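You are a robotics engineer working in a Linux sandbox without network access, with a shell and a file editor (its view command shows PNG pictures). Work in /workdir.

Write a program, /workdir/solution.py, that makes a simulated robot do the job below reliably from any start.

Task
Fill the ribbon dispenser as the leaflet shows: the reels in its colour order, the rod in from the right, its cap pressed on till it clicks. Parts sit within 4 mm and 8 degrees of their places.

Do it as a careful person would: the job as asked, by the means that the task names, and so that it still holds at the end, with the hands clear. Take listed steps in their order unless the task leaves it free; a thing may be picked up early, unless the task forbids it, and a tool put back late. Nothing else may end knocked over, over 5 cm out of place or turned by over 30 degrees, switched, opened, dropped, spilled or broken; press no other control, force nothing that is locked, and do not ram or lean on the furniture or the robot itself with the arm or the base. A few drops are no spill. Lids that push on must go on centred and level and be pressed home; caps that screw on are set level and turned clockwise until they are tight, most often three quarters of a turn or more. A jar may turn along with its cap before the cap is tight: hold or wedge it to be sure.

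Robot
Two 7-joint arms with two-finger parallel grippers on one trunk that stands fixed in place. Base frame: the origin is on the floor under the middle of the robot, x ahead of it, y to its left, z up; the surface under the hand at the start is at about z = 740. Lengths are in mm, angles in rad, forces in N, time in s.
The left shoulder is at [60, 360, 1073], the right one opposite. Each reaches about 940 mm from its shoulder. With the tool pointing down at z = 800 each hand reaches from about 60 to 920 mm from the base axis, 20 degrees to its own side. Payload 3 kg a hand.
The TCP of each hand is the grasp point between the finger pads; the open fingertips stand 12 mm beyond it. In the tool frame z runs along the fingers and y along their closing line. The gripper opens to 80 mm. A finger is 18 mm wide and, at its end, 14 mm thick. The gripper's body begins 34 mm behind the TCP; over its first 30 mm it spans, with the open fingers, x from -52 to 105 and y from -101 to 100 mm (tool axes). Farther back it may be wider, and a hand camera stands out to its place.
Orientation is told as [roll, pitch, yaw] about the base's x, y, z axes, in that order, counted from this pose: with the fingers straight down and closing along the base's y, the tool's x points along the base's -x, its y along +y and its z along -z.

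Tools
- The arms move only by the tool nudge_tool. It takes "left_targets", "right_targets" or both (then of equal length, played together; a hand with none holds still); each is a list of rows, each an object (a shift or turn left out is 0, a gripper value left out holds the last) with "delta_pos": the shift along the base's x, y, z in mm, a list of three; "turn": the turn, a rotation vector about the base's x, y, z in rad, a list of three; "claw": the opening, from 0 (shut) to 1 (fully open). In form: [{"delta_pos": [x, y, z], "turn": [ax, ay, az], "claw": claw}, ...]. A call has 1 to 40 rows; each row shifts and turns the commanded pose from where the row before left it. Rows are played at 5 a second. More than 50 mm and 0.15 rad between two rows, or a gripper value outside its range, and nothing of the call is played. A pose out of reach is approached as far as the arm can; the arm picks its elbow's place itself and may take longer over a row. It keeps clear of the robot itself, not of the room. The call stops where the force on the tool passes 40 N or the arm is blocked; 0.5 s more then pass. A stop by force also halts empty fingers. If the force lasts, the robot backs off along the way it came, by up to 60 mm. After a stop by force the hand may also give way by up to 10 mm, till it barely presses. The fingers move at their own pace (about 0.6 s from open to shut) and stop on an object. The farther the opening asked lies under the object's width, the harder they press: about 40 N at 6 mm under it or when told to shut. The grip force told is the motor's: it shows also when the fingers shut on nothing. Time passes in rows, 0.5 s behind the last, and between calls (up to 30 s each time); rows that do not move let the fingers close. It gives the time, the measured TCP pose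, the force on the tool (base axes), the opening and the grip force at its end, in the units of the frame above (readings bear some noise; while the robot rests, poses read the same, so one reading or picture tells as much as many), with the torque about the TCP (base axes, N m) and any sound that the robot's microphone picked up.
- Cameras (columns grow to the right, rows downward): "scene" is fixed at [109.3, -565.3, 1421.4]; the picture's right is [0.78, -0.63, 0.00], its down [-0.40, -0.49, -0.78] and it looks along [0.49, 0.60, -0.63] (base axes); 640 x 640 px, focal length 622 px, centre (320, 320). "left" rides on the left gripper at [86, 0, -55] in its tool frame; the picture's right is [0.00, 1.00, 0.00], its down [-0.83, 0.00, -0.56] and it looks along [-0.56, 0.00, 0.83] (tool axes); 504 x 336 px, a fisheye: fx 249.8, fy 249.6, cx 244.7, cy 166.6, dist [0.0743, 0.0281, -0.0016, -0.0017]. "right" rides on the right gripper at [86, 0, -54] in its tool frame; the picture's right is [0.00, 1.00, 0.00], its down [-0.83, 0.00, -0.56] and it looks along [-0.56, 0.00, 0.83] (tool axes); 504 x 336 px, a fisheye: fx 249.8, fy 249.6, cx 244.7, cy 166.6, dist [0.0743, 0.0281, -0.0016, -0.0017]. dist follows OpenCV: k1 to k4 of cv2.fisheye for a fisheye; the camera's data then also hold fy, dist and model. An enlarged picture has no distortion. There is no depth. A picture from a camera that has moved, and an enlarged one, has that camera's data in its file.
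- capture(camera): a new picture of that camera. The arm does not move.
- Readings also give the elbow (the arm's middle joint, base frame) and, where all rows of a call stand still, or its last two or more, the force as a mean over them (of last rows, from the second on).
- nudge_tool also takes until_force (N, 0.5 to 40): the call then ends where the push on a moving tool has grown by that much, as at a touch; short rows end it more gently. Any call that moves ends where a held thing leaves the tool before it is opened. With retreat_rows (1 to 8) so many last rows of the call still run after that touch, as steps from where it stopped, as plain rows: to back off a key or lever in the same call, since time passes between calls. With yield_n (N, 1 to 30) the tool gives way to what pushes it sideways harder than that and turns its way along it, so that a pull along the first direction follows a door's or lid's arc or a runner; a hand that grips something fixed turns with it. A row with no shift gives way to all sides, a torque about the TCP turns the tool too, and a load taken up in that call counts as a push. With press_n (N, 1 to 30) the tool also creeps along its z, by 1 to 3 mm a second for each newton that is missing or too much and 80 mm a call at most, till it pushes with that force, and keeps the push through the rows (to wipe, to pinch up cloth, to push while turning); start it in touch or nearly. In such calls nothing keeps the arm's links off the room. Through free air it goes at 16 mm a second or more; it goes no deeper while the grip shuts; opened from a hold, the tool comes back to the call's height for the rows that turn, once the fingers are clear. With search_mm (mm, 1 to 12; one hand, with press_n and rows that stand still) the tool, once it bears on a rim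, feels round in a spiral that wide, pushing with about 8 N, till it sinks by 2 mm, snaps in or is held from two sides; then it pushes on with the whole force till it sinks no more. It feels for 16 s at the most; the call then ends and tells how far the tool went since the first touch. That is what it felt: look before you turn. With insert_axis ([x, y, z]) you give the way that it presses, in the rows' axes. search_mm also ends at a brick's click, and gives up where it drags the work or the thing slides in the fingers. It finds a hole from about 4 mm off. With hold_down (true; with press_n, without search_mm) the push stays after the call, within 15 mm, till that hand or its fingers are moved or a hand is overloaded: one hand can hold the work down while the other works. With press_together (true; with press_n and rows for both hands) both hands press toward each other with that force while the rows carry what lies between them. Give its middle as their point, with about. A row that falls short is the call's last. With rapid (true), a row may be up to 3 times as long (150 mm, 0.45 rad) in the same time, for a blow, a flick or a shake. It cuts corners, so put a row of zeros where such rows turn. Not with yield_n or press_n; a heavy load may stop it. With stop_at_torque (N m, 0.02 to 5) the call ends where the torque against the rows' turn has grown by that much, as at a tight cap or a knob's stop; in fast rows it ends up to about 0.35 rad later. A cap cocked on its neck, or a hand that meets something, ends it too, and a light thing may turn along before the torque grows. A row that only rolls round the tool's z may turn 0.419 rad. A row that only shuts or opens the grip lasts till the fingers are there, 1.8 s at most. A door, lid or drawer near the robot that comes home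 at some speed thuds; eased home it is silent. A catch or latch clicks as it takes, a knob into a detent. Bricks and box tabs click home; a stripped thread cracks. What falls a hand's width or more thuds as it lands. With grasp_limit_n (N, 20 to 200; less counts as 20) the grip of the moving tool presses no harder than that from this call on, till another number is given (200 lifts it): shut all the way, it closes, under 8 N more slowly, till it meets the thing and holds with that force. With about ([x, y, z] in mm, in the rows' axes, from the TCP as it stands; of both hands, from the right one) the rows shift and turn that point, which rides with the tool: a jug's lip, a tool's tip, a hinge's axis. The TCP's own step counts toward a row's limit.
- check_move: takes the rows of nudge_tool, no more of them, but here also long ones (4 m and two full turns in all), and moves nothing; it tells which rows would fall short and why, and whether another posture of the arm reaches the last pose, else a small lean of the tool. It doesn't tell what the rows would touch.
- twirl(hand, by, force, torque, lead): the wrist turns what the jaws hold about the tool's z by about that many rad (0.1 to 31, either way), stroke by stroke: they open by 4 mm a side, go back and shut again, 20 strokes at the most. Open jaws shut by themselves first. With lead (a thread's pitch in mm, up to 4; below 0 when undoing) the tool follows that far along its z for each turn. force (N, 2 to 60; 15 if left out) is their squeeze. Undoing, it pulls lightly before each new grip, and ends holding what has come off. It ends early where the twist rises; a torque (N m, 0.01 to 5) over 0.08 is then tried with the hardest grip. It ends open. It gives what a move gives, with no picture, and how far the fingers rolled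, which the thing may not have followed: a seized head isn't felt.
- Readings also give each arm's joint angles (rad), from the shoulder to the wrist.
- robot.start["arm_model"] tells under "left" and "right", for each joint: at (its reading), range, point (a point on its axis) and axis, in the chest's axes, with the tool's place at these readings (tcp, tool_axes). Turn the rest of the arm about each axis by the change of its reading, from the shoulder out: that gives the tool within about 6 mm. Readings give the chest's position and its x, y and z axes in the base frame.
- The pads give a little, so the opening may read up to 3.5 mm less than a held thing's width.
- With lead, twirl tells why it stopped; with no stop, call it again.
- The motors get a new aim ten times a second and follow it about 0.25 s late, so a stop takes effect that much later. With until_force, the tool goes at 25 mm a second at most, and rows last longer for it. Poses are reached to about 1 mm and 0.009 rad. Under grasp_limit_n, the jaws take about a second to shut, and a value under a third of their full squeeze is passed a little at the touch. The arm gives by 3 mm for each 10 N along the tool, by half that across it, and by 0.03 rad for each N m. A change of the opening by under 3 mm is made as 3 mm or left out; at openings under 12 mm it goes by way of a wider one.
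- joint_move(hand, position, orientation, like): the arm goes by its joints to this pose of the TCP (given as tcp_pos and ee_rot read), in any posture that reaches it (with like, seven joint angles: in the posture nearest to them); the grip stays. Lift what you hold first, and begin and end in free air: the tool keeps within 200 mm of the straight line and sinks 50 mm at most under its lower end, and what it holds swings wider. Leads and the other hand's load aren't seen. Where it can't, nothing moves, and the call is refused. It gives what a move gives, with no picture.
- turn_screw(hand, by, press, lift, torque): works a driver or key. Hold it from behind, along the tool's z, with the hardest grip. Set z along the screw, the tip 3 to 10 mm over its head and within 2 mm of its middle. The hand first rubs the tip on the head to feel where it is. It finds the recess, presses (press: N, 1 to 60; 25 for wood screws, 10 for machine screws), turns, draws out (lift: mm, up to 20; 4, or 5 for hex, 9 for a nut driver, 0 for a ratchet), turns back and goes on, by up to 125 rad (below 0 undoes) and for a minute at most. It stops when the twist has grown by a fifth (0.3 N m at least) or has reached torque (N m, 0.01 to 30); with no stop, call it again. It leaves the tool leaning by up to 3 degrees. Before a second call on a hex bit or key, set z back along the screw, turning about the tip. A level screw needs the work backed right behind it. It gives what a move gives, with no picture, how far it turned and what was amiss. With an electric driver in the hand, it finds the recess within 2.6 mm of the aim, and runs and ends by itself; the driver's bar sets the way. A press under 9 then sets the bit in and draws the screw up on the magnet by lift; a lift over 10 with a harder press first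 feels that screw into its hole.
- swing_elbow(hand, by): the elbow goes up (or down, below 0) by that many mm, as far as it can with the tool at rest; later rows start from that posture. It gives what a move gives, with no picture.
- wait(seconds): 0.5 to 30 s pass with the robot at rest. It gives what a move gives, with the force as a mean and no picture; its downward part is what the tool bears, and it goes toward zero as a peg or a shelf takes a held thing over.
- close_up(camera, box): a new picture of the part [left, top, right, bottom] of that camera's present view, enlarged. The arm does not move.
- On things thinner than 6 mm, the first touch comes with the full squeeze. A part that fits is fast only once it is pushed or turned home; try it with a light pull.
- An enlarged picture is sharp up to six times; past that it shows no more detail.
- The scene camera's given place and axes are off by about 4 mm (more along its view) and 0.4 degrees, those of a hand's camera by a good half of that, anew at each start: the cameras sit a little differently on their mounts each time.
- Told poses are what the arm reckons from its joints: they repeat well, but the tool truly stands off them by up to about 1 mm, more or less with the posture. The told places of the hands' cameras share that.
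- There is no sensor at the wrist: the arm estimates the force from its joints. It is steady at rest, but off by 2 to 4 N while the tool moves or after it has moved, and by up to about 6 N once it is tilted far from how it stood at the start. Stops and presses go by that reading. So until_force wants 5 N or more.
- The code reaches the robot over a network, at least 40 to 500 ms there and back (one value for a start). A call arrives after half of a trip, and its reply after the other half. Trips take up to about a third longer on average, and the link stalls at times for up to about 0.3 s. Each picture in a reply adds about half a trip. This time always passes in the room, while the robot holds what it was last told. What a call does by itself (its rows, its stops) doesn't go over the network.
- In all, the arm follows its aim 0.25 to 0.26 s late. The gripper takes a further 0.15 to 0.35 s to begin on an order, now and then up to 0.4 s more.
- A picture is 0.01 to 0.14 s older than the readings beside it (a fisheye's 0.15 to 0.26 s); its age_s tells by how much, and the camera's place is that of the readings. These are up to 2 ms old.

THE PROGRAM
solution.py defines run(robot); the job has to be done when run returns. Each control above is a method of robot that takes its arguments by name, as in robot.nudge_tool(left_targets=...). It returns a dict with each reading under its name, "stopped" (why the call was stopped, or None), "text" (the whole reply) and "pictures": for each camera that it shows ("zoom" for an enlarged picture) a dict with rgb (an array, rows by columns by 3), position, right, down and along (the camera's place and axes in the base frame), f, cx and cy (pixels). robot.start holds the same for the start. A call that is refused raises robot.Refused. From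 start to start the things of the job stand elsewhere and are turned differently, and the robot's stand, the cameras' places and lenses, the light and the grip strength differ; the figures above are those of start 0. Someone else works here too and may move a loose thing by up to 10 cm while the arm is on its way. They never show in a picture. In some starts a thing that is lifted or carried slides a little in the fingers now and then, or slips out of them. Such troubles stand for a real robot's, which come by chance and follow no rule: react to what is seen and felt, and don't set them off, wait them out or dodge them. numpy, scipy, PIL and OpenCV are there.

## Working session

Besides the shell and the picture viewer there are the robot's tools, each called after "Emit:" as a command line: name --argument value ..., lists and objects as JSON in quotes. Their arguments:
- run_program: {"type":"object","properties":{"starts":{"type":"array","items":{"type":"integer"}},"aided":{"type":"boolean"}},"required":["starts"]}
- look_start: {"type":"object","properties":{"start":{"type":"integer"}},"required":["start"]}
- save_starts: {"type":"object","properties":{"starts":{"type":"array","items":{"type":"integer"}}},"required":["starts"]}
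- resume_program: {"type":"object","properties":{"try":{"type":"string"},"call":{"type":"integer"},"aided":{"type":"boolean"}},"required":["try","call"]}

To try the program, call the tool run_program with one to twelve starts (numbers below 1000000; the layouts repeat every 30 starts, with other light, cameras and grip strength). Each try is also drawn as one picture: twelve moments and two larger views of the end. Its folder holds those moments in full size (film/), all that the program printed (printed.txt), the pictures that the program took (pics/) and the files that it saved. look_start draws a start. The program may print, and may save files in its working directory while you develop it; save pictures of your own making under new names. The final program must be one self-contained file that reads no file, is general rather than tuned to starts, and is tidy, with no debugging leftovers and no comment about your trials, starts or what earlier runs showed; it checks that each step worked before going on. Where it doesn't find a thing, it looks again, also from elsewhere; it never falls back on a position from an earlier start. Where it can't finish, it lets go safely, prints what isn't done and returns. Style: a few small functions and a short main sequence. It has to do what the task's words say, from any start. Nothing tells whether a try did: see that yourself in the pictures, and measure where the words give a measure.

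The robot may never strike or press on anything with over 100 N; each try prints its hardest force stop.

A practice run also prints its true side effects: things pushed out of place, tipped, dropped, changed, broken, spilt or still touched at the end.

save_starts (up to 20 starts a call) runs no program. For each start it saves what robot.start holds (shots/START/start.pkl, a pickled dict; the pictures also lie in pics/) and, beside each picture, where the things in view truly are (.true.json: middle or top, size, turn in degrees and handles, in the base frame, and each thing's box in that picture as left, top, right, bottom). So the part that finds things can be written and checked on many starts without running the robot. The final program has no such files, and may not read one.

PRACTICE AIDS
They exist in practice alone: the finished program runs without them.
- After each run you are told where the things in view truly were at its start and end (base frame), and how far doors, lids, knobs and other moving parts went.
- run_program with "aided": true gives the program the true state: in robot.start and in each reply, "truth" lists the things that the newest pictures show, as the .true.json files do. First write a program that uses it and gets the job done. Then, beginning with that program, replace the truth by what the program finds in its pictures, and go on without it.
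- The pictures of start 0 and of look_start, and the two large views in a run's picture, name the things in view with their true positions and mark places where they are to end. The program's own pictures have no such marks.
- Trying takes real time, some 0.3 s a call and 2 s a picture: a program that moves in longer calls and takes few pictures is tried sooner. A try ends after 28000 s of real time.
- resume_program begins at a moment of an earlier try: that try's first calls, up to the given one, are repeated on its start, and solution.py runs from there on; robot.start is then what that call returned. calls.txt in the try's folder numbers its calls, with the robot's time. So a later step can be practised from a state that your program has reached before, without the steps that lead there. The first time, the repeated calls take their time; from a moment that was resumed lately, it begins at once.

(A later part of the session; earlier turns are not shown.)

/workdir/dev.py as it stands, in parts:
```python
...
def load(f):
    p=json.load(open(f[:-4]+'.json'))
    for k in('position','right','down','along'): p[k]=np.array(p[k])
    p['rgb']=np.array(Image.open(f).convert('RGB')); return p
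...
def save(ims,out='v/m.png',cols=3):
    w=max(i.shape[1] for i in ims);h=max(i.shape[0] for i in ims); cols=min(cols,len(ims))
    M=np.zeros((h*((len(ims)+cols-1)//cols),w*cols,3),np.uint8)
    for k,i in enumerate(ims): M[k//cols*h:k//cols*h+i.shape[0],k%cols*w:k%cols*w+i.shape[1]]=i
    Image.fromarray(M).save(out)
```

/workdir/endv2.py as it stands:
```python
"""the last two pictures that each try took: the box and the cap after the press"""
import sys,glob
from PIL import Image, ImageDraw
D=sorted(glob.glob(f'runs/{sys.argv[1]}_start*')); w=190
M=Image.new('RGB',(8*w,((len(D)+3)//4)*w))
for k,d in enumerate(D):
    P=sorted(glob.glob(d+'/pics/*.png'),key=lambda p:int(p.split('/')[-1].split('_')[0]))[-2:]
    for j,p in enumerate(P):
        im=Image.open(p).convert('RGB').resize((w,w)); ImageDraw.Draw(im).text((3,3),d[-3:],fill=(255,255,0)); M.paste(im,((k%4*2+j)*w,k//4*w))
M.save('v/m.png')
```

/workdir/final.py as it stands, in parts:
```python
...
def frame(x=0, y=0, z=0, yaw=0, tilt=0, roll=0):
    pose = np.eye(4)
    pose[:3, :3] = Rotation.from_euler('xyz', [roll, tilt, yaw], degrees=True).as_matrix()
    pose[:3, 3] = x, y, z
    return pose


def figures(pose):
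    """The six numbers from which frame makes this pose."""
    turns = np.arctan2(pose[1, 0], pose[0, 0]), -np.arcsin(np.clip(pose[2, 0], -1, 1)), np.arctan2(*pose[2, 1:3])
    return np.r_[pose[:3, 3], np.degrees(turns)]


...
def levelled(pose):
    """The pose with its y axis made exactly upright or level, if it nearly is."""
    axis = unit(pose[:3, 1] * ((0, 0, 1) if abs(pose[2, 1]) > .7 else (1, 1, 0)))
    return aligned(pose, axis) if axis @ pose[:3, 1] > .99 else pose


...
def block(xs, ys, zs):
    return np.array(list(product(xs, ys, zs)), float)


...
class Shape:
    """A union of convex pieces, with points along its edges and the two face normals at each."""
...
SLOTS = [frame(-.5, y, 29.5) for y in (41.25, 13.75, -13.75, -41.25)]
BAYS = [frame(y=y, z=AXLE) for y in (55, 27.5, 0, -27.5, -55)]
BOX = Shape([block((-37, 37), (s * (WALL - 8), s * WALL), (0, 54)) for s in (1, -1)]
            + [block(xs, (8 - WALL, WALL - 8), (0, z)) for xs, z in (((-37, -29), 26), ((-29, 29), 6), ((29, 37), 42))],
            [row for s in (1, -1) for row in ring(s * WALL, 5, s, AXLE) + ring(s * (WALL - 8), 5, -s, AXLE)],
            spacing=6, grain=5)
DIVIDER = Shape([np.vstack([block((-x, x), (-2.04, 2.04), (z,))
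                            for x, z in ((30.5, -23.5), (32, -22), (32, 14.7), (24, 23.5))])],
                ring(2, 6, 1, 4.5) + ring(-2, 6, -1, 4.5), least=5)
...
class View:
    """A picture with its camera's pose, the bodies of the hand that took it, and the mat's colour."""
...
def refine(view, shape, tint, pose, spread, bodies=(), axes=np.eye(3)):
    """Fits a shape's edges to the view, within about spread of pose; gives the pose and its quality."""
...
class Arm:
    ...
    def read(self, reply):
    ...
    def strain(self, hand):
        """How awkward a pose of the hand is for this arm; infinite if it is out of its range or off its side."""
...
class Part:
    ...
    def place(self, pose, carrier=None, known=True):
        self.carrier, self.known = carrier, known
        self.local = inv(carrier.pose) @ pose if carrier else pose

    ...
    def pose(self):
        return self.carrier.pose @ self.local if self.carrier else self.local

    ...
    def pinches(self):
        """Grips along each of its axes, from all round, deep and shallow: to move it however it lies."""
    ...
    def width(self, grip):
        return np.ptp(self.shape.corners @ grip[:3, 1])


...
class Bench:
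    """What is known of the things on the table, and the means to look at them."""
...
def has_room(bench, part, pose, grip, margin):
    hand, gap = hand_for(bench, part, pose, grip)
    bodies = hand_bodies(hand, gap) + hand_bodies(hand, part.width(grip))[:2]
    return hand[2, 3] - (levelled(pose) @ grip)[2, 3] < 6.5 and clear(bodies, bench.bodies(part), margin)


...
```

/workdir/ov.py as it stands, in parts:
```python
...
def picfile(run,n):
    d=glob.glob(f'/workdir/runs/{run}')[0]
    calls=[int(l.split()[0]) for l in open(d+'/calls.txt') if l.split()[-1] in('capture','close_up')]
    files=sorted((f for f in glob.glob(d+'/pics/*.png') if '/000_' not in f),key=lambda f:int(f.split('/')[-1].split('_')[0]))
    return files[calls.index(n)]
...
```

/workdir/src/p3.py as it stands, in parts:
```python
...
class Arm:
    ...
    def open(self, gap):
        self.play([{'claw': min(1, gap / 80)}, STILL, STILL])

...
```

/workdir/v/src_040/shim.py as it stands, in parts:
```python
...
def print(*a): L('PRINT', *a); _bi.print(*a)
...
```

Emit:
run_program --starts '[507,480,482,484,486,489,492,495,498,501,504,509]'

```text
start 507: the program ran to its end; ended at 1005 s after 570 calls; force stops 0; side effects: none; picture: runs/047_start507/film.png
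truly, at the start (base frame, mm): divider middle [435.0, 355.0, 771.0], turned -90.0 degrees; divider middle [435.0, 313.0, 771.0], turned -90.0 degrees; divider middle [435.0, 271.0, 771.0], turned -90.0 degrees; divider middle [435.0, 229.0, 771.0], turned -90.0 degrees; ribbon reel middle [685.0, -188.0, 755.0], turned 179.0 degrees; ribbon reel middle [630.0, 207.0, 758.0], turned 47.0 degrees; ribbon reel middle [535.0, 335.0, 758.0], turned -90.0 degrees; ribbon reel middle [613.0, -90.0, 758.0], turned -11.0 degrees; ribbon reel middle [622.0, 364.0, 758.0], turned -150.0 degrees; wooden rod middle [435.0, -123.0, 764.0], turned -86.0 degrees; end cap middle [490.0, -32.0, 757.0], turned 53.0 degrees; ribbon dispenser middle [560.0, 75.0, 775.0], turned -90.0 degrees; ribbon dispenser board middle [520.0, 75.0, 752.0], turned -90.0 degrees
truly, at the end (base frame, mm): divider middle [561.0, 34.0, 777.0], turned -91.0 degrees; divider middle [562.0, 62.0, 777.0], turned -90.0 degrees; divider middle [561.0, 89.0, 777.0], turned -90.0 degrees; divider middle [562.0, 117.0, 777.0], turned -90.0 degrees; ribbon reel middle [562.0, 131.0, 782.0], turned 180.0 degrees; ribbon reel middle [563.0, 103.0, 782.0], turned 0.0 degrees; ribbon reel middle [559.0, 76.0, 782.0], turned 180.0 degrees; ribbon reel middle [562.0, 48.0, 782.0], turned 180.0 degrees; ribbon reel middle [560.0, 21.0, 782.0], turned 180.0 degrees; wooden rod middle [561.0, 72.0, 781.0], turned 69.0 degrees; end cap middle [562.0, 160.0, 781.0], turned 180.0 degrees; ribbon dispenser leaflet middle [818.0, 201.0, 873.0], turned -97.0 degrees
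The dispenser is filled: red, yellow, green, blue, pink

start 480: the program ran to its end; ended at 1300 s after 668 calls; force stops 0; side effects: none; picture: runs/047_start480/film.png
truly, at the start (base frame, mm): divider middle [535.0, 255.0, 771.0], turned -90.0 degrees; divider middle [535.0, 213.0, 771.0], turned -90.0 degrees; divider middle [535.0, 171.0, 771.0], turned -90.0 degrees; divider middle [535.0, 129.0, 771.0], turned -90.0 degrees; ribbon reel middle [741.0, -283.0, 758.0], turned 152.0 degrees; ribbon reel middle [745.0, 142.0, 758.0], turned 136.0 degrees; ribbon reel middle [635.0, 235.0, 758.0], turned -90.0 degrees; ribbon reel middle [713.0, -182.0, 758.0], turned -3.0 degrees; ribbon reel middle [742.0, 267.0, 758.0], turned -56.0 degrees; wooden rod middle [535.0, -223.0, 764.0], turned -86.0 degrees; end cap middle [615.0, -134.0, 757.0], turned 65.0 degrees; ribbon dispenser middle [660.0, -25.0, 775.0], turned -90.0 degrees; ribbon dispenser board middle [620.0, -25.0, 752.0], turned -90.0 degrees
truly, at the end (base frame, mm): divider middle [661.0, -67.0, 777.0], turned -90.0 degrees; divider middle [661.0, -39.0, 777.0], turned -90.0 degrees; divider middle [661.0, -11.0, 777.0], turned -90.0 degrees; divider middle [661.0, 16.0, 777.0], turned -90.0 degrees; ribbon reel middle [661.0, 30.0, 782.0], turned 0.0 degrees; ribbon reel middle [662.0, 1.0, 782.0], turned 180.0 degrees; ribbon reel middle [662.0, -25.0, 782.0], turned 0.0 degrees; ribbon reel middle [659.0, -53.0, 782.0], turned -180.0 degrees; ribbon reel middle [659.0, -80.0, 782.0], turned -1.0 degrees; wooden rod middle [661.0, -29.0, 781.0], turned 9.0 degrees; end cap middle [661.0, 59.0, 781.0], turned 180.0 degrees
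Mishap: the pink reel slipped from the fingers
Mishap: the cap has moved
The dispenser is filled: red, yellow, green, blue, pink

start 482: the program ran to its end; ended at 1520 s after 756 calls; force stops 0; side effects: none; picture: runs/047_start482/film.png
truly, at the start (base frame, mm): divider middle [535.0, 305.0, 771.0], turned -90.0 degrees; divider middle [535.0, 263.0, 771.0], turned -90.0 degrees; divider middle [535.0, 221.0, 771.0], turned -90.0 degrees; divider middle [535.0, 179.0, 771.0], turned -90.0 degrees; ribbon reel middle [735.0, -245.0, 758.0], turned -90.0 degrees; ribbon reel middle [727.0, 281.0, 758.0], turned 73.0 degrees; ribbon reel middle [654.0, 373.0, 758.0], turned 113.0 degrees; ribbon reel middle [699.0, -160.0, 758.0], turned 178.0 degrees; ribbon reel middle [747.0, 369.0, 758.0], turned 18.0 degrees; wooden rod middle [535.0, -173.0, 764.0], turned -86.0 degrees; end cap middle [598.0, 140.0, 757.0], turned -74.0 degrees; ribbon dispenser board middle [620.0, 25.0, 752.0], turned -90.0 degrees; ribbon dispenser middle [660.0, 25.0, 775.0], turned -90.0 degrees
truly, at the end (base frame, mm): divider middle [661.0, -14.0, 777.0], turned -89.0 degrees; divider middle [661.0, 14.0, 777.0], turned -89.0 degrees; divider middle [661.0, 41.0, 777.0], turned -90.0 degrees; divider middle [661.0, 69.0, 777.0], turned -89.0 degrees; ribbon reel middle [659.0, 83.0, 782.0], turned -180.0 degrees; ribbon reel middle [660.0, 55.0, 782.0], turned -179.0 degrees; ribbon reel middle [661.0, 28.0, 782.0], turned 0.0 degrees; ribbon reel middle [662.0, 0.0, 782.0], turned -179.0 degrees; ribbon reel middle [660.0, -27.0, 782.0], turned -179.0 degrees; wooden rod middle [661.0, 24.0, 781.0], turned 18.0 degrees; end cap middle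 [660.0, 112.0, 781.0], turned -179.0 degrees
Mishap: the divider slipped from the fingers
Mishap: the cap slipped from the fingers
Mishap: the cap slipped from the fingers
The dispenser is filled: red, yellow, green, blue, pink

start 484: the program ran to its end; ended at 1106 s after 602 calls; force stops 0; side effects: none; picture: runs/047_start484/film.png
truly, at the start (base frame, mm): divider middle [435.0, 305.0, 771.0], turned -90.0 degrees; divider middle [435.0, 263.0, 771.0], turned -90.0 degrees; divider middle [435.0, 221.0, 771.0], turned -90.0 degrees; divider middle [435.0, 179.0, 771.0], turned -90.0 degrees; ribbon reel middle [635.0, -245.0, 758.0], turned -90.0 degrees; ribbon reel middle [625.0, 195.0, 758.0], turned -90.0 degrees; ribbon reel middle [535.0, 285.0, 758.0], turned -90.0 degrees; ribbon reel middle [605.0, -102.0, 758.0], turned 38.0 degrees; ribbon reel middle [625.0, 295.0, 758.0], turned -90.0 degrees; wooden rod middle [435.0, -173.0, 764.0], turned -86.0 degrees; end cap middle [389.0, -23.0, 757.0], turned -177.0 degrees; ribbon dispenser leaflet middle [810.0, -39.0, 873.0], turned -85.0 degrees; ribbon dispenser middle [560.0, 25.0, 775.0], turned -90.0 degrees; ribbon dispenser board middle [520.0, 25.0, 752.0], turned -90.0 degrees
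truly, at the end (base frame, mm): divider middle [560.0, -15.0, 777.0], turned -90.0 degrees; divider middle [560.0, 13.0, 777.0], turned -90.0 degrees; divider middle [561.0, 40.0, 777.0], turned -90.0 degrees; divider middle [560.0, 67.0, 777.0], turned -90.0 degrees; ribbon reel middle [560.0, 81.0, 782.0], turned -180.0 degrees; ribbon reel middle [560.0, 53.0, 782.0], turned -179.0 degrees; ribbon reel middle [558.0, 26.0, 782.0], turned -180.0 degrees; ribbon reel middle [561.0, -1.0, 782.0], turned 180.0 degrees; ribbon reel middle [561.0, -29.0, 782.0], turned 0.0 degrees; wooden rod middle [561.0, 22.0, 781.0], turned 54.0 degrees; end cap middle [560.0, 110.0, 781.0], turned -180.0 degrees
Mishap: the pink reel has moved
The dispenser is filled: red, yellow, green, blue, pink

start 486: the program ran to its end; ended at 930 s after 559 calls; force stops 0; side effects: none; picture: runs/047_start486/film.png
truly, at the start (base frame, mm): divider middle [435.0, 155.0, 771.0], turned -90.0 degrees; divider middle [435.0, 113.0, 771.0], turned -90.0 degrees; divider middle [435.0, 71.0, 771.0], turned -90.0 degrees; divider middle [435.0, 29.0, 771.0], turned -90.0 degrees; ribbon reel middle [635.0, -395.0, 758.0], turned -90.0 degrees; ribbon reel middle [619.0, 10.0, 758.0], turned 104.0 degrees; ribbon reel middle [537.0, 48.0, 758.0], turned 163.0 degrees; ribbon reel middle [618.0, -313.0, 758.0], turned -22.0 degrees; ribbon reel middle [665.0, 199.0, 758.0], turned -141.0 degrees; wooden rod middle [435.0, -323.0, 764.0], turned -86.0 degrees; end cap middle [393.0, -104.0, 757.0], turned 144.0 degrees; ribbon dispenser middle [560.0, -125.0, 775.0], turned -90.0 degrees; ribbon dispenser board middle [520.0, -125.0, 752.0], turned -90.0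 degrees; ribbon dispenser leaflet middle [807.0, -195.0, 873.0], turned -86.0 degrees
truly, at the end (base frame, mm): divider middle [560.0, -168.0, 777.0], turned -90.0 degrees; divider middle [560.0, -140.0, 777.0], turned -90.0 degrees; divider middle [560.0, -112.0, 777.0], turned -90.0 degrees; divider middle [560.0, -85.0, 777.0], turned -90.0 degrees; ribbon reel middle [558.0, -71.0, 782.0], turned 179.0 degrees; ribbon reel middle [560.0, -99.0, 782.0], turned 179.0 degrees; ribbon reel middle [559.0, -125.0, 782.0], turned -1.0 degrees; ribbon reel middle [559.0, -155.0, 782.0], turned 179.0 degrees; ribbon reel middle [559.0, -182.0, 782.0], turned -1.0 degrees; wooden rod middle [560.0, -129.0, 781.0], turned 9.0 degrees; end cap middle [561.0, -42.0, 781.0], turned 180.0 degrees
The dispenser is filled: red, yellow, green, blue, pink

start 489: the program ran to its end; ended at 1087 s after 611 calls; force stops 0; side effects: none; picture: runs/047_start489/film.png
truly, at the start (base frame, mm): divider middle [485.0, 205.0, 771.0], turned -90.0 degrees; divider middle [485.0, 163.0, 771.0], turned -90.0 degrees; divider middle [485.0, 121.0, 771.0], turned -90.0 degrees; divider middle [485.0, 79.0, 771.0], turned -90.0 degrees; ribbon reel middle [830.0, -340.0, 750.0], turned -66.0 degrees; ribbon reel middle [703.0, 68.0, 758.0], turned 85.0 degrees; ribbon reel middle [570.0, 252.0, 758.0], turned -122.0 degrees; ribbon reel middle [659.0, -199.0, 758.0], turned 68.0 degrees; ribbon reel middle [732.0, 253.0, 756.0], turned 29.0 degrees; wooden rod middle [485.0, -273.0, 764.0], turned -87.0 degrees; end cap middle [501.0, -17.0, 757.0], turned -80.0 degrees; ribbon dispenser middle [610.0, -75.0, 775.0], turned -90.0 degrees; ribbon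 dispenser board middle [570.0, -75.0, 752.0], turned -90.0 degrees; ribbon dispenser leaflet middle [891.0, -50.0, 873.0], turned -101.0 degrees
truly, at the end (base frame, mm): divider middle [611.0, -116.0, 777.0], turned -91.0 degrees; divider middle [611.0, -88.0, 777.0], turned -91.0 degrees; divider middle [611.0, -61.0, 777.0], turned -91.0 degrees; divider middle [611.0, -33.0, 777.0], turned -90.0 degrees; ribbon reel middle [613.0, -20.0, 782.0], turned 180.0 degrees; ribbon reel middle [613.0, -47.0, 782.0], turned 180.0 degrees; ribbon reel middle [612.0, -75.0, 782.0], turned 0.0 degrees; ribbon reel middle [611.0, -102.0, 782.0], turned 179.0 degrees; ribbon reel middle [611.0, -129.0, 782.0], turned 179.0 degrees; wooden rod middle [611.0, -79.0, 781.0], turned 0.0 degrees; end cap middle [612.0, 9.0, 781.0], turned 0.0 degrees
Mishap: the pink reel has moved
The dispenser is filled: red, yellow, green, blue, pink

start 492: the program ran to its end; ended at 1110 s after 651 calls; force stops 0; side effects: none; picture: runs/047_start492/film.png
truly, at the start (base frame, mm): divider middle [485.0, 255.0, 771.0], turned -90.0 degrees; divider middle [485.0, 213.0, 771.0], turned -90.0 degrees; divider middle [485.0, 171.0, 771.0], turned -90.0 degrees; divider middle [485.0, 129.0, 771.0], turned -90.0 degrees; ribbon reel middle [685.0, -295.0, 758.0], turned -90.0 degrees; ribbon reel middle [669.0, 105.0, 758.0], turned 126.0 degrees; ribbon reel middle [649.0, 336.0, 756.0], turned -133.0 degrees; ribbon reel middle [685.0, -195.0, 758.0], turned -90.0 degrees; ribbon reel middle [675.0, 245.0, 758.0], turned -90.0 degrees; wooden rod middle [485.0, -223.0, 764.0], turned -85.0 degrees; end cap middle [409.0, 81.0, 753.0], turned -137.0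 degrees; ribbon dispenser middle [610.0, -25.0, 775.0], turned -90.0 degrees; ribbon dispenser board middle [570.0, -25.0, 752.0], turned -90.0 degrees; ribbon dispenser leaflet middle [886.0, 21.0, 873.0], turned -87.0 degrees
truly, at the end (base frame, mm): divider middle [613.0, -66.0, 777.0], turned -90.0 degrees; divider middle [612.0, -39.0, 777.0], turned -90.0 degrees; divider middle [612.0, -11.0, 777.0], turned -90.0 degrees; divider middle [612.0, 17.0, 777.0], turned -90.0 degrees; ribbon reel middle [611.0, 30.0, 782.0], turned 180.0 degrees; ribbon reel middle [613.0, 2.0, 782.0], turned 0.0 degrees; ribbon reel middle [612.0, -24.0, 782.0], turned -180.0 degrees; ribbon reel middle [611.0, -52.0, 782.0], turned 180.0 degrees; ribbon reel middle [614.0, -80.0, 782.0], turned 0.0 degrees; wooden rod middle [612.0, -28.0, 781.0], turned 153.0 degrees; end cap middle [612.0, 60.0, 781.0], turned 0.0 degrees
Mishap: the divider slipped from the fingers
Mishap: the cap has moved
The dispenser is filled: red, yellow, green, blue, pink

start 495: the program ran to its end; ended at 1151 s after 671 calls; force stops 0; side effects: none; picture: runs/047_start495/film.png
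truly, at the start (base frame, mm): divider middle [435.0, 205.0, 771.0], turned -90.0 degrees; divider middle [435.0, 163.0, 771.0], turned -90.0 degrees; divider middle [435.0, 121.0, 771.0], turned -90.0 degrees; divider middle [435.0, 79.0, 771.0], turned -90.0 degrees; ribbon reel middle [742.0, -304.0, 750.0], turned 119.0 degrees; ribbon reel middle [625.0, 95.0, 758.0], turned -90.0 degrees; ribbon reel middle [544.0, 193.0, 758.0], turned 73.0 degrees; ribbon reel middle [597.0, -232.0, 758.0], turned 115.0 degrees; ribbon reel middle [632.0, 248.0, 758.0], turned -96.0 degrees; wooden rod middle [435.0, -273.0, 764.0], turned -87.0 degrees; end cap middle [423.0, -23.0, 757.0], turned -166.0 degrees; ribbon dispenser middle [560.0, -75.0, 775.0], turned -90.0 degrees; ribbon dispenser board middle [520.0, -75.0, 752.0], turned -90.0 degrees; ribbon dispenser leaflet middle [835.0, -13.0, 873.0], turned -88.0 degrees
truly, at the end (base frame, mm): divider middle [561.0, -115.0, 777.0], turned -90.0 degrees; divider middle [561.0, -87.0, 777.0], turned -90.0 degrees; divider middle [562.0, -60.0, 777.0], turned -90.0 degrees; divider middle [561.0, -32.0, 777.0], turned -90.0 degrees; ribbon reel middle [563.0, -19.0, 782.0], turned 0.0 degrees; ribbon reel middle [560.0, -45.0, 782.0], turned 1.0 degrees; ribbon reel middle [560.0, -73.0, 782.0], turned 0.0 degrees; ribbon reel middle [560.0, -100.0, 782.0], turned 0.0 degrees; ribbon reel middle [559.0, -127.0, 782.0], turned 0.0 degrees; wooden rod middle [561.0, -76.0, 781.0], turned 13.0 degrees; end cap middle [561.0, 11.0, 781.0], turned 0.0 degrees
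Mishap: the divider slipped from the fingers
Mishap: the divider slipped from the fingers
The dispenser is filled: red, yellow, green, blue, pink

start 498: the program ran to its end; ended at 914 s after 438 calls; force stops 0; side effects: none; picture: runs/047_start498/film.png
truly, at the start (base frame, mm): divider middle [385.0, 255.0, 771.0], turned -90.0 degrees; divider middle [385.0, 213.0, 771.0], turned -90.0 degrees; divider middle [385.0, 171.0, 771.0], turned -90.0 degrees; divider middle [385.0, 129.0, 771.0], turned -90.0 degrees; ribbon reel middle [572.0, -277.0, 758.0], turned -84.0 degrees; ribbon reel middle [579.0, 128.0, 758.0], turned 101.0 degrees; ribbon reel middle [485.0, 235.0, 758.0], turned -90.0 degrees; ribbon reel middle [537.0, -156.0, 758.0], turned -39.0 degrees; ribbon reel middle [600.0, 322.0, 758.0], turned -28.0 degrees; wooden rod middle [385.0, -223.0, 764.0], turned -86.0 degrees; end cap middle [397.0, 92.0, 757.0], turned 119.0 degrees; ribbon dispenser middle [510.0, -25.0, 775.0], turned -90.0 degrees; ribbon dispenser board middle [470.0, -25.0, 752.0], turned -90.0 degrees; ribbon dispenser leaflet middle [746.0, -13.0, 873.0], turned -92.0 degrees
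truly, at the end (base frame, mm): divider middle [385.0, 255.0, 771.0], turned -90.0 degrees; divider middle [385.0, 213.0, 771.0], turned -90.0 degrees; divider middle [498.0, -26.0, 769.0], turned 180.0 degrees; divider middle [510.0, 16.0, 777.0], turned -90.0 degrees; ribbon reel middle [572.0, -277.0, 758.0], turned -84.0 degrees; ribbon reel middle [579.0, 128.0, 758.0], turned 101.0 degrees; ribbon reel middle [485.0, 235.0, 758.0], turned -90.0 degrees; ribbon reel middle [537.0, -156.0, 758.0], turned -39.0 degrees; ribbon reel middle [600.0, 322.0, 758.0], turned -28.0 degrees; wooden rod middle [385.0, -223.0, 764.0], turned -85.0 degrees; end cap middle [397.0, 92.0, 757.0], turned 119.0 degrees
Mishap: the divider slipped from the fingers
Mishap: there is no way to take the divider
Mishap: there is no way to take the divider
Mishap: there is no way to take the divider
Mishap: there is no way to take the divider
Mishap: there is no way to take the divider
Mishap: there is no way to take the divider
Mishap: there is no way to take the divider
Mishap: there is no way to take the divider
Mishap: there is no way to take the divider
Not done: divider, divider, divider, red reel, yellow reel, green reel, blue reel, pink reel, rod, cap

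start 501: the program ran to its end; ended at 1001 s after 603 calls; force stops 0; side effects: none; picture: runs/047_start501/film.png
truly, at the start (base frame, mm): divider middle [485.0, 205.0, 771.0], turned -90.0 degrees; divider middle [485.0, 163.0, 771.0], turned -90.0 degrees; divider middle [485.0, 121.0, 771.0], turned -90.0 degrees; divider middle [485.0, 79.0, 771.0], turned -90.0 degrees; ribbon reel middle [740.0, -342.0, 755.0], turned 160.0 degrees; ribbon reel middle [688.0, 69.0, 758.0], turned 78.0 degrees; ribbon reel middle [596.0, 284.0, 756.0], turned -92.0 degrees; ribbon reel middle [639.0, -262.0, 758.0], turned -117.0 degrees; ribbon reel middle [675.0, 195.0, 758.0], turned -90.0 degrees; wooden rod middle [485.0, -273.0, 764.0], turned -86.0 degrees; end cap middle [448.0, -36.0, 757.0], turned -90.0 degrees; ribbon dispenser middle [610.0, -75.0, 775.0], turned -90.0 degrees; ribbon dispenser board middle [570.0, -75.0, 752.0], turned -90.0 degrees; ribbon dispenser leaflet middle [866.0, -61.0, 873.0], turned -94.0 degrees
truly, at the end (base frame, mm): divider middle [610.0, -115.0, 777.0], turned -90.0 degrees; divider middle [610.0, -87.0, 777.0], turned -90.0 degrees; divider middle [610.0, -60.0, 777.0], turned -90.0 degrees; divider middle [611.0, -32.0, 777.0], turned -90.0 degrees; ribbon reel middle [609.0, -19.0, 782.0], turned 0.0 degrees; ribbon reel middle [610.0, -46.0, 782.0], turned 180.0 degrees; ribbon reel middle [612.0, -73.0, 782.0], turned 180.0 degrees; ribbon reel middle [612.0, -101.0, 782.0], turned 180.0 degrees; ribbon reel middle [612.0, -128.0, 782.0], turned 0.0 degrees; wooden rod middle [610.0, -77.0, 781.0], turned 0.0 degrees; end cap middle [611.0, 11.0, 781.0], turned 0.0 degrees
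Mishap: the yellow reel has moved
The dispenser is filled: red, yellow, green, blue, pink

start 504: the program ran to its end; ended at 1185 s after 580 calls; force stops 0; side effects: none; picture: runs/047_start504/film.png
truly, at the start (base frame, mm): divider middle [485.0, 205.0, 771.0], turned -90.0 degrees; divider middle [485.0, 163.0, 771.0], turned -90.0 degrees; divider middle [485.0, 121.0, 771.0], turned -90.0 degrees; divider middle [485.0, 79.0, 771.0], turned -90.0 degrees; ribbon reel middle [657.0, -340.0, 758.0], turned -180.0 degrees; ribbon reel middle [686.0, 71.0, 758.0], turned 75.0 degrees; ribbon reel middle [589.0, 227.0, 758.0], turned 67.0 degrees; ribbon reel middle [664.0, -216.0, 758.0], turned 160.0 degrees; ribbon reel middle [713.0, 241.0, 758.0], turned 87.0 degrees; wooden rod middle [485.0, -273.0, 764.0], turned -86.0 degrees; end cap middle [455.0, 36.0, 757.0], turned 116.0 degrees; ribbon dispenser middle [610.0, -75.0, 775.0], turned -90.0 degrees; ribbon dispenser board middle [570.0, -75.0, 752.0], turned -90.0 degrees; ribbon dispenser leaflet middle [863.0, -156.0, 873.0], turned -91.0 degrees
truly, at the end (base frame, mm): divider middle [611.0, -113.0, 777.0], turned -90.0 degrees; divider middle [611.0, -86.0, 777.0], turned -89.0 degrees; divider middle [611.0, -58.0, 777.0], turned -90.0 degrees; divider middle [611.0, -30.0, 777.0], turned -90.0 degrees; ribbon reel middle [610.0, -17.0, 782.0], turned 0.0 degrees; ribbon reel middle [610.0, -43.0, 782.0], turned 180.0 degrees; ribbon reel middle [611.0, -72.0, 782.0], turned -180.0 degrees; ribbon reel middle [611.0, -99.0, 782.0], turned 1.0 degrees; ribbon reel middle [610.0, -127.0, 782.0], turned -180.0 degrees; wooden rod middle [611.0, -75.0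, 781.0], turned 67.0 degrees; end cap middle [611.0, 13.0, 781.0], turned -180.0 degrees
The dispenser is filled: red, yellow, green, blue, pink

start 509: the program ran to its end; ended at 1119 s after 580 calls; force stops 0; side effects: none; picture: runs/047_start509/film.png
truly, at the start (base frame, mm): divider middle [585.0, 305.0, 771.0], turned -90.0 degrees; divider middle [585.0, 263.0, 771.0], turned -90.0 degrees; divider middle [585.0, 221.0, 771.0], turned -90.0 degrees; divider middle [585.0, 179.0, 771.0], turned -90.0 degrees; ribbon reel middle [815.0, -235.0, 758.0], turned 73.0 degrees; ribbon reel middle [754.0, 204.0, 758.0], turned 50.0 degrees; ribbon reel middle [685.0, 285.0, 758.0], turned -90.0 degrees; ribbon reel middle [805.0, -86.0, 758.0], turned 162.0 degrees; ribbon reel middle [735.0, 385.0, 756.0], turned 125.0 degrees; wooden rod middle [585.0, -173.0, 764.0], turned -86.0 degrees; end cap middle [546.0, 8.0, 757.0], turned -108.0 degrees; ribbon dispenser board middle [670.0, 25.0, 752.0], turned -90.0 degrees; ribbon dispenser middle [710.0, 25.0, 775.0], turned -90.0 degrees
truly, at the end (base frame, mm): divider middle [712.0, -14.0, 777.0], turned -91.0 degrees; divider middle [712.0, 14.0, 777.0], turned -91.0 degrees; divider middle [712.0, 42.0, 777.0], turned -91.0 degrees; divider middle [713.0, 69.0, 777.0], turned -91.0 degrees; ribbon reel middle [714.0, 83.0, 782.0], turned 0.0 degrees; ribbon reel middle [713.0, 56.0, 782.0], turned 180.0 degrees; ribbon reel middle [711.0, 28.0, 782.0], turned -1.0 degrees; ribbon reel middle [712.0, 1.0, 782.0], turned -1.0 degrees; ribbon reel middle [710.0, -27.0, 782.0], turned 179.0 degrees; wooden rod middle [712.0, 25.0, 781.0], turned 0.0 degrees; end cap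 middle [712.0, 112.0, 781.0], turned 0.0 degrees
The dispenser is filled: red, yellow, green, blue, pink
```

```bash
cd /workdir && cat > slip.py <<'E'
import glob,json,sys
from PIL import Image, ImageDraw
d='runs/'+sys.argv[1]
P=sorted(glob.glob(d+'/pics/*.png'),key=lambda p:int(p.split('/')[-1].split('_')[0]))
calls=[l.split() for l in open(d+'/calls.txt')]
pc=[c for c in calls if c[-1] in('capture','close_up')]
P=[p for p in P if '/000_' not in p]
k=[i for i,p in enumerate(P) if i>30 and 'zoom' not in p][0]
sel=[k-4,k-3,k-2,k-1,k+1,k+3,k+6,k+7]; n=4; w=330
M=Image.new('RGB',(n*w,2*w))
for j,i in enumerate(sel):
    im=Image.open(P[i]).convert('RGB'); im.thumbnail((w,w)); ImageDraw.Draw(im).text((3,3),'call '+pc[i][0],fill=(255,255,0)); M.paste(im,((j%n)*w,(j//n)*w))
M.save('v/m2.png')
a=int(pc[k-3][0]);b=int(pc[k+8][0]); print(' '.join(f'{c[0]}:{c[1]}:{c[-1][:5]}' for c in calls[a-2:b]))
E
python3 slip.py 047_start498
```

```text
129:213.3:close 130:213.6:close 131:213.9:check 132:217.2:nudge 133:218.8:nudge 134:219.0:close 135:220.3:nudge 136:221.6:nudge 137:224.8:nudge 138:226.0:nudge 139:227.7:nudge 140:232.8:nudge 141:235.0:nudge 142:236.6:nudge 143:238.7:nudge 144:241.3:joint 145:242.5:nudge 146:243.4:joint 147:243.5:check 148:249.1:nudge 149:249.3:close 150:249.6:check 151:254.2:nudge 152:254.4:captu 153:256.1:nudge 154:258.9:joint 155:259.0:check 156:263.5:nudge 157:263.6:captu 158:263.9:check 159:267.3:nudge 160:267.5:captu 161:267.7:check 162:271.2:nudge 163:271.3:captu 164:271.5:check 165:275.2:nudge 166:275.4:captu 167:277.1:nudge 168:280.0:joint 169:280.2:check 170:285.3:nudge 171:285.4:captu 172:307.2:check 173:312.1:nudge 174:312.2:close 175:314.6:nudge 176:315.6:joint 177:317.6:nudge 178:320.1:joint 179:320.2:check 180:325.3:nudge 181:325.4:close 182:327.4:nudge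 183:329.5:joint 184:329.6:check 185:334.7:nudge 186:334.8:captu
```

View /workdir/v/m2.png

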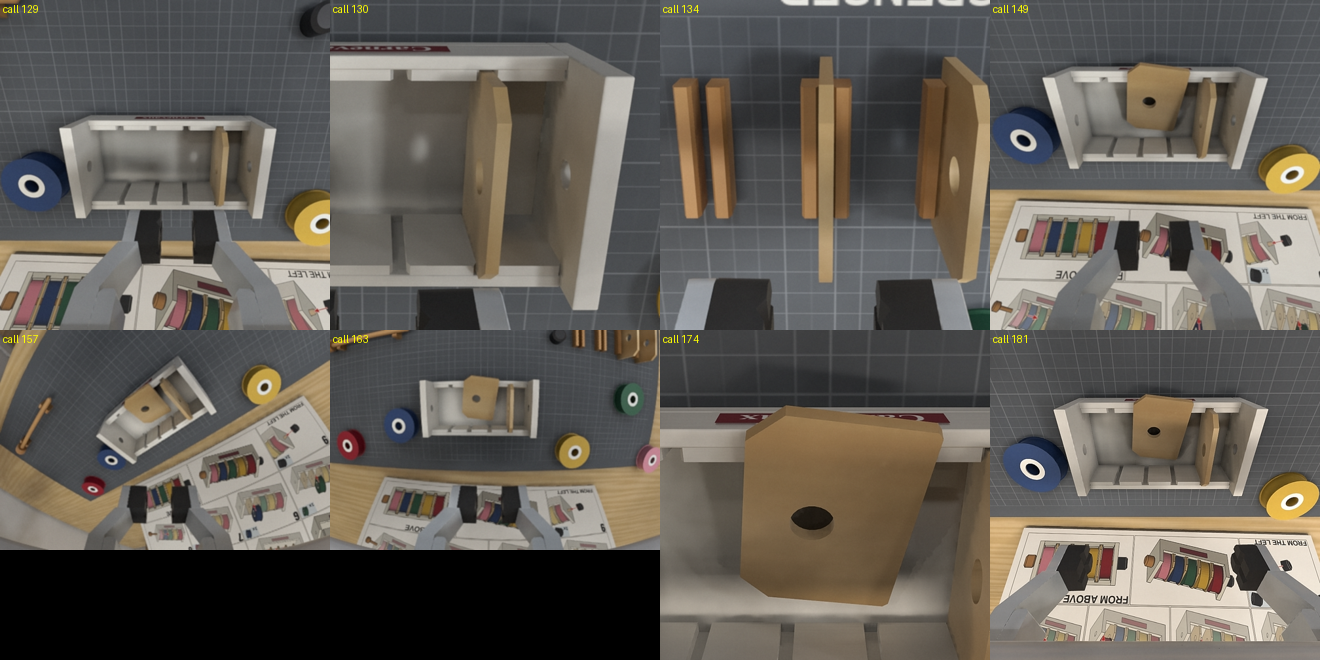

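```bash
cd /workdir && cat > p498.py <<'E'
import sys,glob,pickle,time
from dev import save,load
exec(open(sys.argv[1] if len(sys.argv)>1 else '/workdir/final.py').read())
np.set_printoptions(precision=1,suppress=True,linewidth=200)
from ov import picfile
class R: pass
def bench0():
    r=R(); r.start=pickle.load(open(sorted(glob.glob('shots/*/start.pkl'))[0],'rb')); return Bench(r)
def scene(bx,by,nd,nr=0):
    b=bench0(); b.box.place(frame(bx,by,748)); b.mat=Shape([block((bx-170,bx+90),(by-320,by+320),(0,2000))],spacing=2000)
    b.leaflet.place(frame(bx+150,by,740))
    for a in b.arms: a.home[1,3]=by+400*a.side
    for d,s in zip(b.dividers[:nd],SLOTS): d.place(b.box.pose@s,b.box)
    for r,s in zip(list(b.reels.values())[:nr],BAYS): r.place(b.box.pose@s,b.box)
    return b
if __name__=='__main__':
    v=View(load(picfile('047_start498',174)),grey=95); w=View(load(picfile('047_start498',149)),grey=95)
    box,q=refine(w,BOX,'white',frame(510,-25,748),(5,5,5,1,1,2)); print('box',figures(box),q)
    fits=[refine(v,DIVIDER,'wood',box@frame(-12,-1,21,tilt=t)@frame(roll=90),(3,3,3,4,4,4)) for t in (20,25,30)]
    p,q=max(fits,key=lambda f:f[1]); local=inv(box)@p; print('div',local.round(2),q)
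    pickle.dump(local,open('v/l498.pkl','wb'))
    b=scene(510,-25,1); d=b.dividers[1]; d.place(b.box.pose@local,b.box)
    P=list(d.pinches()); print(len(P))
    rows=[]
    for t in levelled(d.pose)@d.turns:
        for g in P:
            s=min(a.strain(t@g) for a in b.arms)
            if s<np.inf:
                m=max([m for m in (-8,-6,-4,-3,-2,-1.5,0,1.5,8) if has_room(b,d,t,g,m)]+[-99]); rows.append((m,round(d.width(g)),figures(inv(b.box.pose)@t@g)))
    for r in sorted(rows,key=lambda r:-r[0])[:12:2]: print(r)
E
python3 p498.py
```

```text
box [508.36 -24.99 751.07  -0.21  -0.23   0.13] 0.753144320483119
div [[ 0.92  0.38 -0.11 -7.9 ]
 [-0.12  0.   -0.99  2.62]
 [-0.38  0.92  0.05 13.63]
 [ 0.    0.    0.    1.  ]] 0.957432191506577
386
(-6, 47, array([-18.19,   4.15,  21.25,  -6.73,   7.28,  -2.85]))
(-8, 47, array([-38.08,   6.86,  31.29,  -5.18, -22.68,  -3.07]))
(-8, 47, array([-38.08,   6.86,  31.29,  -5.18, -22.68,  -3.07]))
(-99, 64, array([-10.44,   0.7 ,   8.11,  63.68, -38.21,  28.82]))
(-99, 64, array([ -8.81, -23.19,  19.7 ,  63.68, -38.21,  28.82]))
(-99, 64, array([ -8.53, -11.82,  16.74,  71.58, -24.79,  24.66]))
```

```bash
cd /workdir && md5sum solution.py final.py && mkdir -p v && cp solution.py v/solution_047.py && cp -r src v/src_047 && python3 endv2.py 047 && ls runs | tail -15 && wc -l solution.py
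```

```text
12d58eb4716fc995091c3fc10a683037  solution.py
12d58eb4716fc995091c3fc10a683037  final.py
045_start453
046_start2
046_start8
047_start480
047_start482
047_start484
047_start486
047_start489
047_start492
047_start495
047_start498
047_start501
047_start504
047_start507
047_start509
1272 solution.py
```

View /workdir/v/m.png

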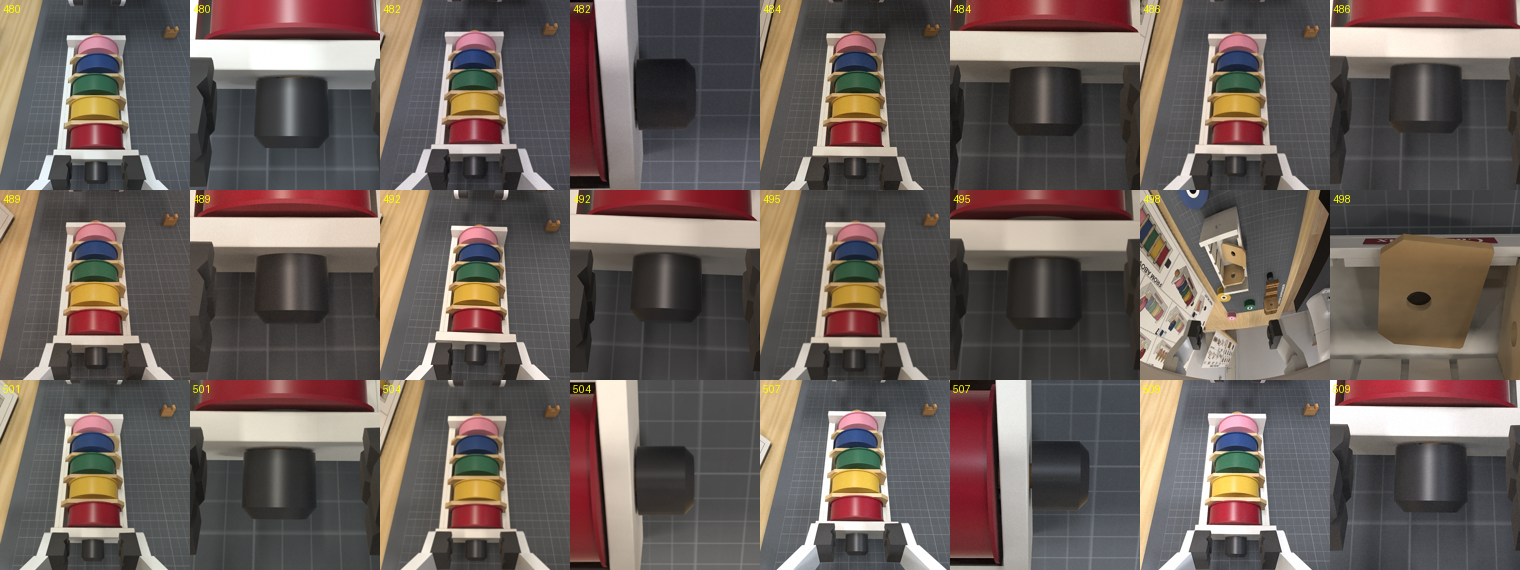

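```bash
cd /workdir && wc -l src/*.py && cat src/p3.py
```

```text
    3 src/conf.py
  197 src/p1.py
  291 src/p2.py
  117 src/p3.py
  306 src/p4.py
  361 src/p5.py
  131 src/shim.py
 1406 total


# ---------------------------------------------------------------- the arms

class Mishap(Exception):
    """A step went otherwise than planned."""


STILL = {'delta_pos': [0, 0, 0]}


class Arm:
    """One arm with its gripper and camera, and the part that it holds."""

    def __init__(self, robot, name, side):
        self.robot, self.name, self.side = robot, name, side
        self.mount, self.grey, self.held, self.held_gap, self.clicked = np.eye(4), 100, None, 0, False
        self.home = frame(520, 400 * side, 1020)
        self.read(robot.start)
        self.first_view, self.first_pose = View(robot.start['pictures'][name]), self.pose

    def read(self, reply):
        self.pose = frame(*reply[self.name + '_tcp_pos'], *np.degrees(reply[self.name + '_ee_rot'][::-1]))
        self.gap, self.force = reply[self.name + '_finger_gap'], np.array(reply[self.name + '_contact_force'])
        self.twisted = (np.abs(reply[self.name + '_joint angles'])[[2, 4]] > (.7, 1.5)).any()
        self.clicked |= any(sound in reply.get('text', '') for sound in ('snap', 'click'))
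        if self.held and self.gap < max(1.5, self.held_gap - 8):
            part, self.held = self.held, None
            part.place(part.pose, known=False)
            self.open(self.gap + 15)
            raise Mishap(f'the {part.name} slipped from the fingers')

    def strain(self, hand):
        """How awkward a pose of the hand is for this arm; infinite if it is out of its range or off its side."""
        (yaw, tilt, roll), wrist = figures(hand)[3:], carried(hand, (0, 0, 210))
        reach = norm(wrist - (60, 360 * self.side, 1073))
        inward = self.side * (self.home[1, 3] - np.array([hand[1, 3], wrist[1]]))
        if not (340 < reach < 800 and -135 < yaw * self.side < 110 and -45 < tilt < 70 and abs(roll) < 38
                and -110 < inward.min() and inward.max() < 530):
            return np.inf
        return ((reach - 560) / 170) ** 4 + (yaw / 60) ** 2 + (tilt / 40) ** 2 + (roll / 5) ** 2

    def rows(self, poses, pace):
        """Rows that lead through the poses, with a short rest at each."""
        rows, last = [], self.pose
        for end in poses:
            for pose in steps(last, end, pace):
                turn = Rotation.from_matrix(pose[:3, :3] @ last[:3, :3].T).as_rotvec()
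                rows.append({'delta_pos': (pose - last)[:3, 3].tolist(), 'turn': turn.tolist()})
                last = pose
            rows.append(STILL)
        return rows

    def reaches(self, *poses):
        reply = self.robot.check_move(**{self.name + '_targets': self.rows(poses, 150)})
        return not reply.get(self.name + ' hand would fall short')

    def play(self, rows, **options):
        for first in range(0, len(rows), 40):
            reply = self.robot.nudge_tool(**{self.name + '_targets': rows[first:first + 40]}, **options)
            self.read(reply)
            if reply['stopped']:
                break
        return reply

    def move(self, *poses, pace=35):
        """Goes through the poses; gently with a load, which would roll far if it fell at speed."""
        stopped = self.play(self.rows(poses, min(pace, 15) if self.held else pace) + [STILL])['stopped']
        if stopped or apart(FINGERS[0], self.pose, poses[-1]) > 6:
            raise Mishap(stopped or f'the {self.name} hand fell short')

    def go_home(self):
        """Rises as far as it can and swings home joint by joint, which also untwists the elbow and the wrist."""
        with suppress(Mishap):
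            self.move(frame(z=max(0, self.home[2, 3] - self.pose[2, 3])) @ self.pose)
        if self.pose[2, 3] < MAT_HEIGHT + 110:
            raise Mishap(f'the {self.name} hand cannot rise')
        self.read(self.robot.joint_move(hand=self.name, position=self.home[:3, 3].tolist(), orientation=[0, 0, 0],
                                        like=[0, 0, 0, 2.3, 0, .9, 0]))

    def aim(self, hand, point=(0, 0, 0)):
        """Makes a short move that brings a point of the hand's frame exactly to its place."""
        self.move(hand, pace=10)
        for _ in range(3):
            error = carried(hand, point) - carried(self.pose, point)
            if norm(error) < .5:
                break
            self.move(nudged(self.pose, .7 * error))

    def feel(self, hand, pace, force=8):
        """Moves slowly to a pose, or up to a touch; tells how far is left."""
        reply = self.play(self.rows([hand], pace), until_force=force)
        return norm((hand - self.pose)[:3, 3]) if reply['stopped'] else 0

    def open(self, gap):
        self.play([{'claw': min(1, gap / 80)}, STILL, STILL])

    def look(self, points=None):
        """The camera's whole view, or a close-up of these points."""
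        if points is None:
            picture = self.robot.capture(camera=self.name)['pictures'][self.name]
        else:
            size = np.array(self.first_view.image.shape[1::-1])
            pixels = np.clip(self.pixels(points), 0, size)
            half = np.clip(.6 * np.ptp(pixels, axis=0).max() + 12, 42, size.min() / 2)
            middle = np.clip((pixels.min(0) + pixels.max(0)) / 2, half, size - half)
            box = [round(value) for value in (*(middle - half), *(middle + half))]
            picture = self.robot.close_up(camera=self.name, box=box)['pictures']['zoom']
        return View(picture, self.mount, self.grey, hand_bodies(self.pose, self.gap)[:-1])

    def pixels(self, points):
        return self.first_view.pixels(carried(self.first_pose @ inv(self.pose), points))

    def sees(self, point):
        """Whether a point is near the camera and well inside its view."""
        return (norm(point - self.pose[:3, 3]) < 150
                and (abs(self.pixels(point) - (250, 150)) < (130, 110)).all())
```

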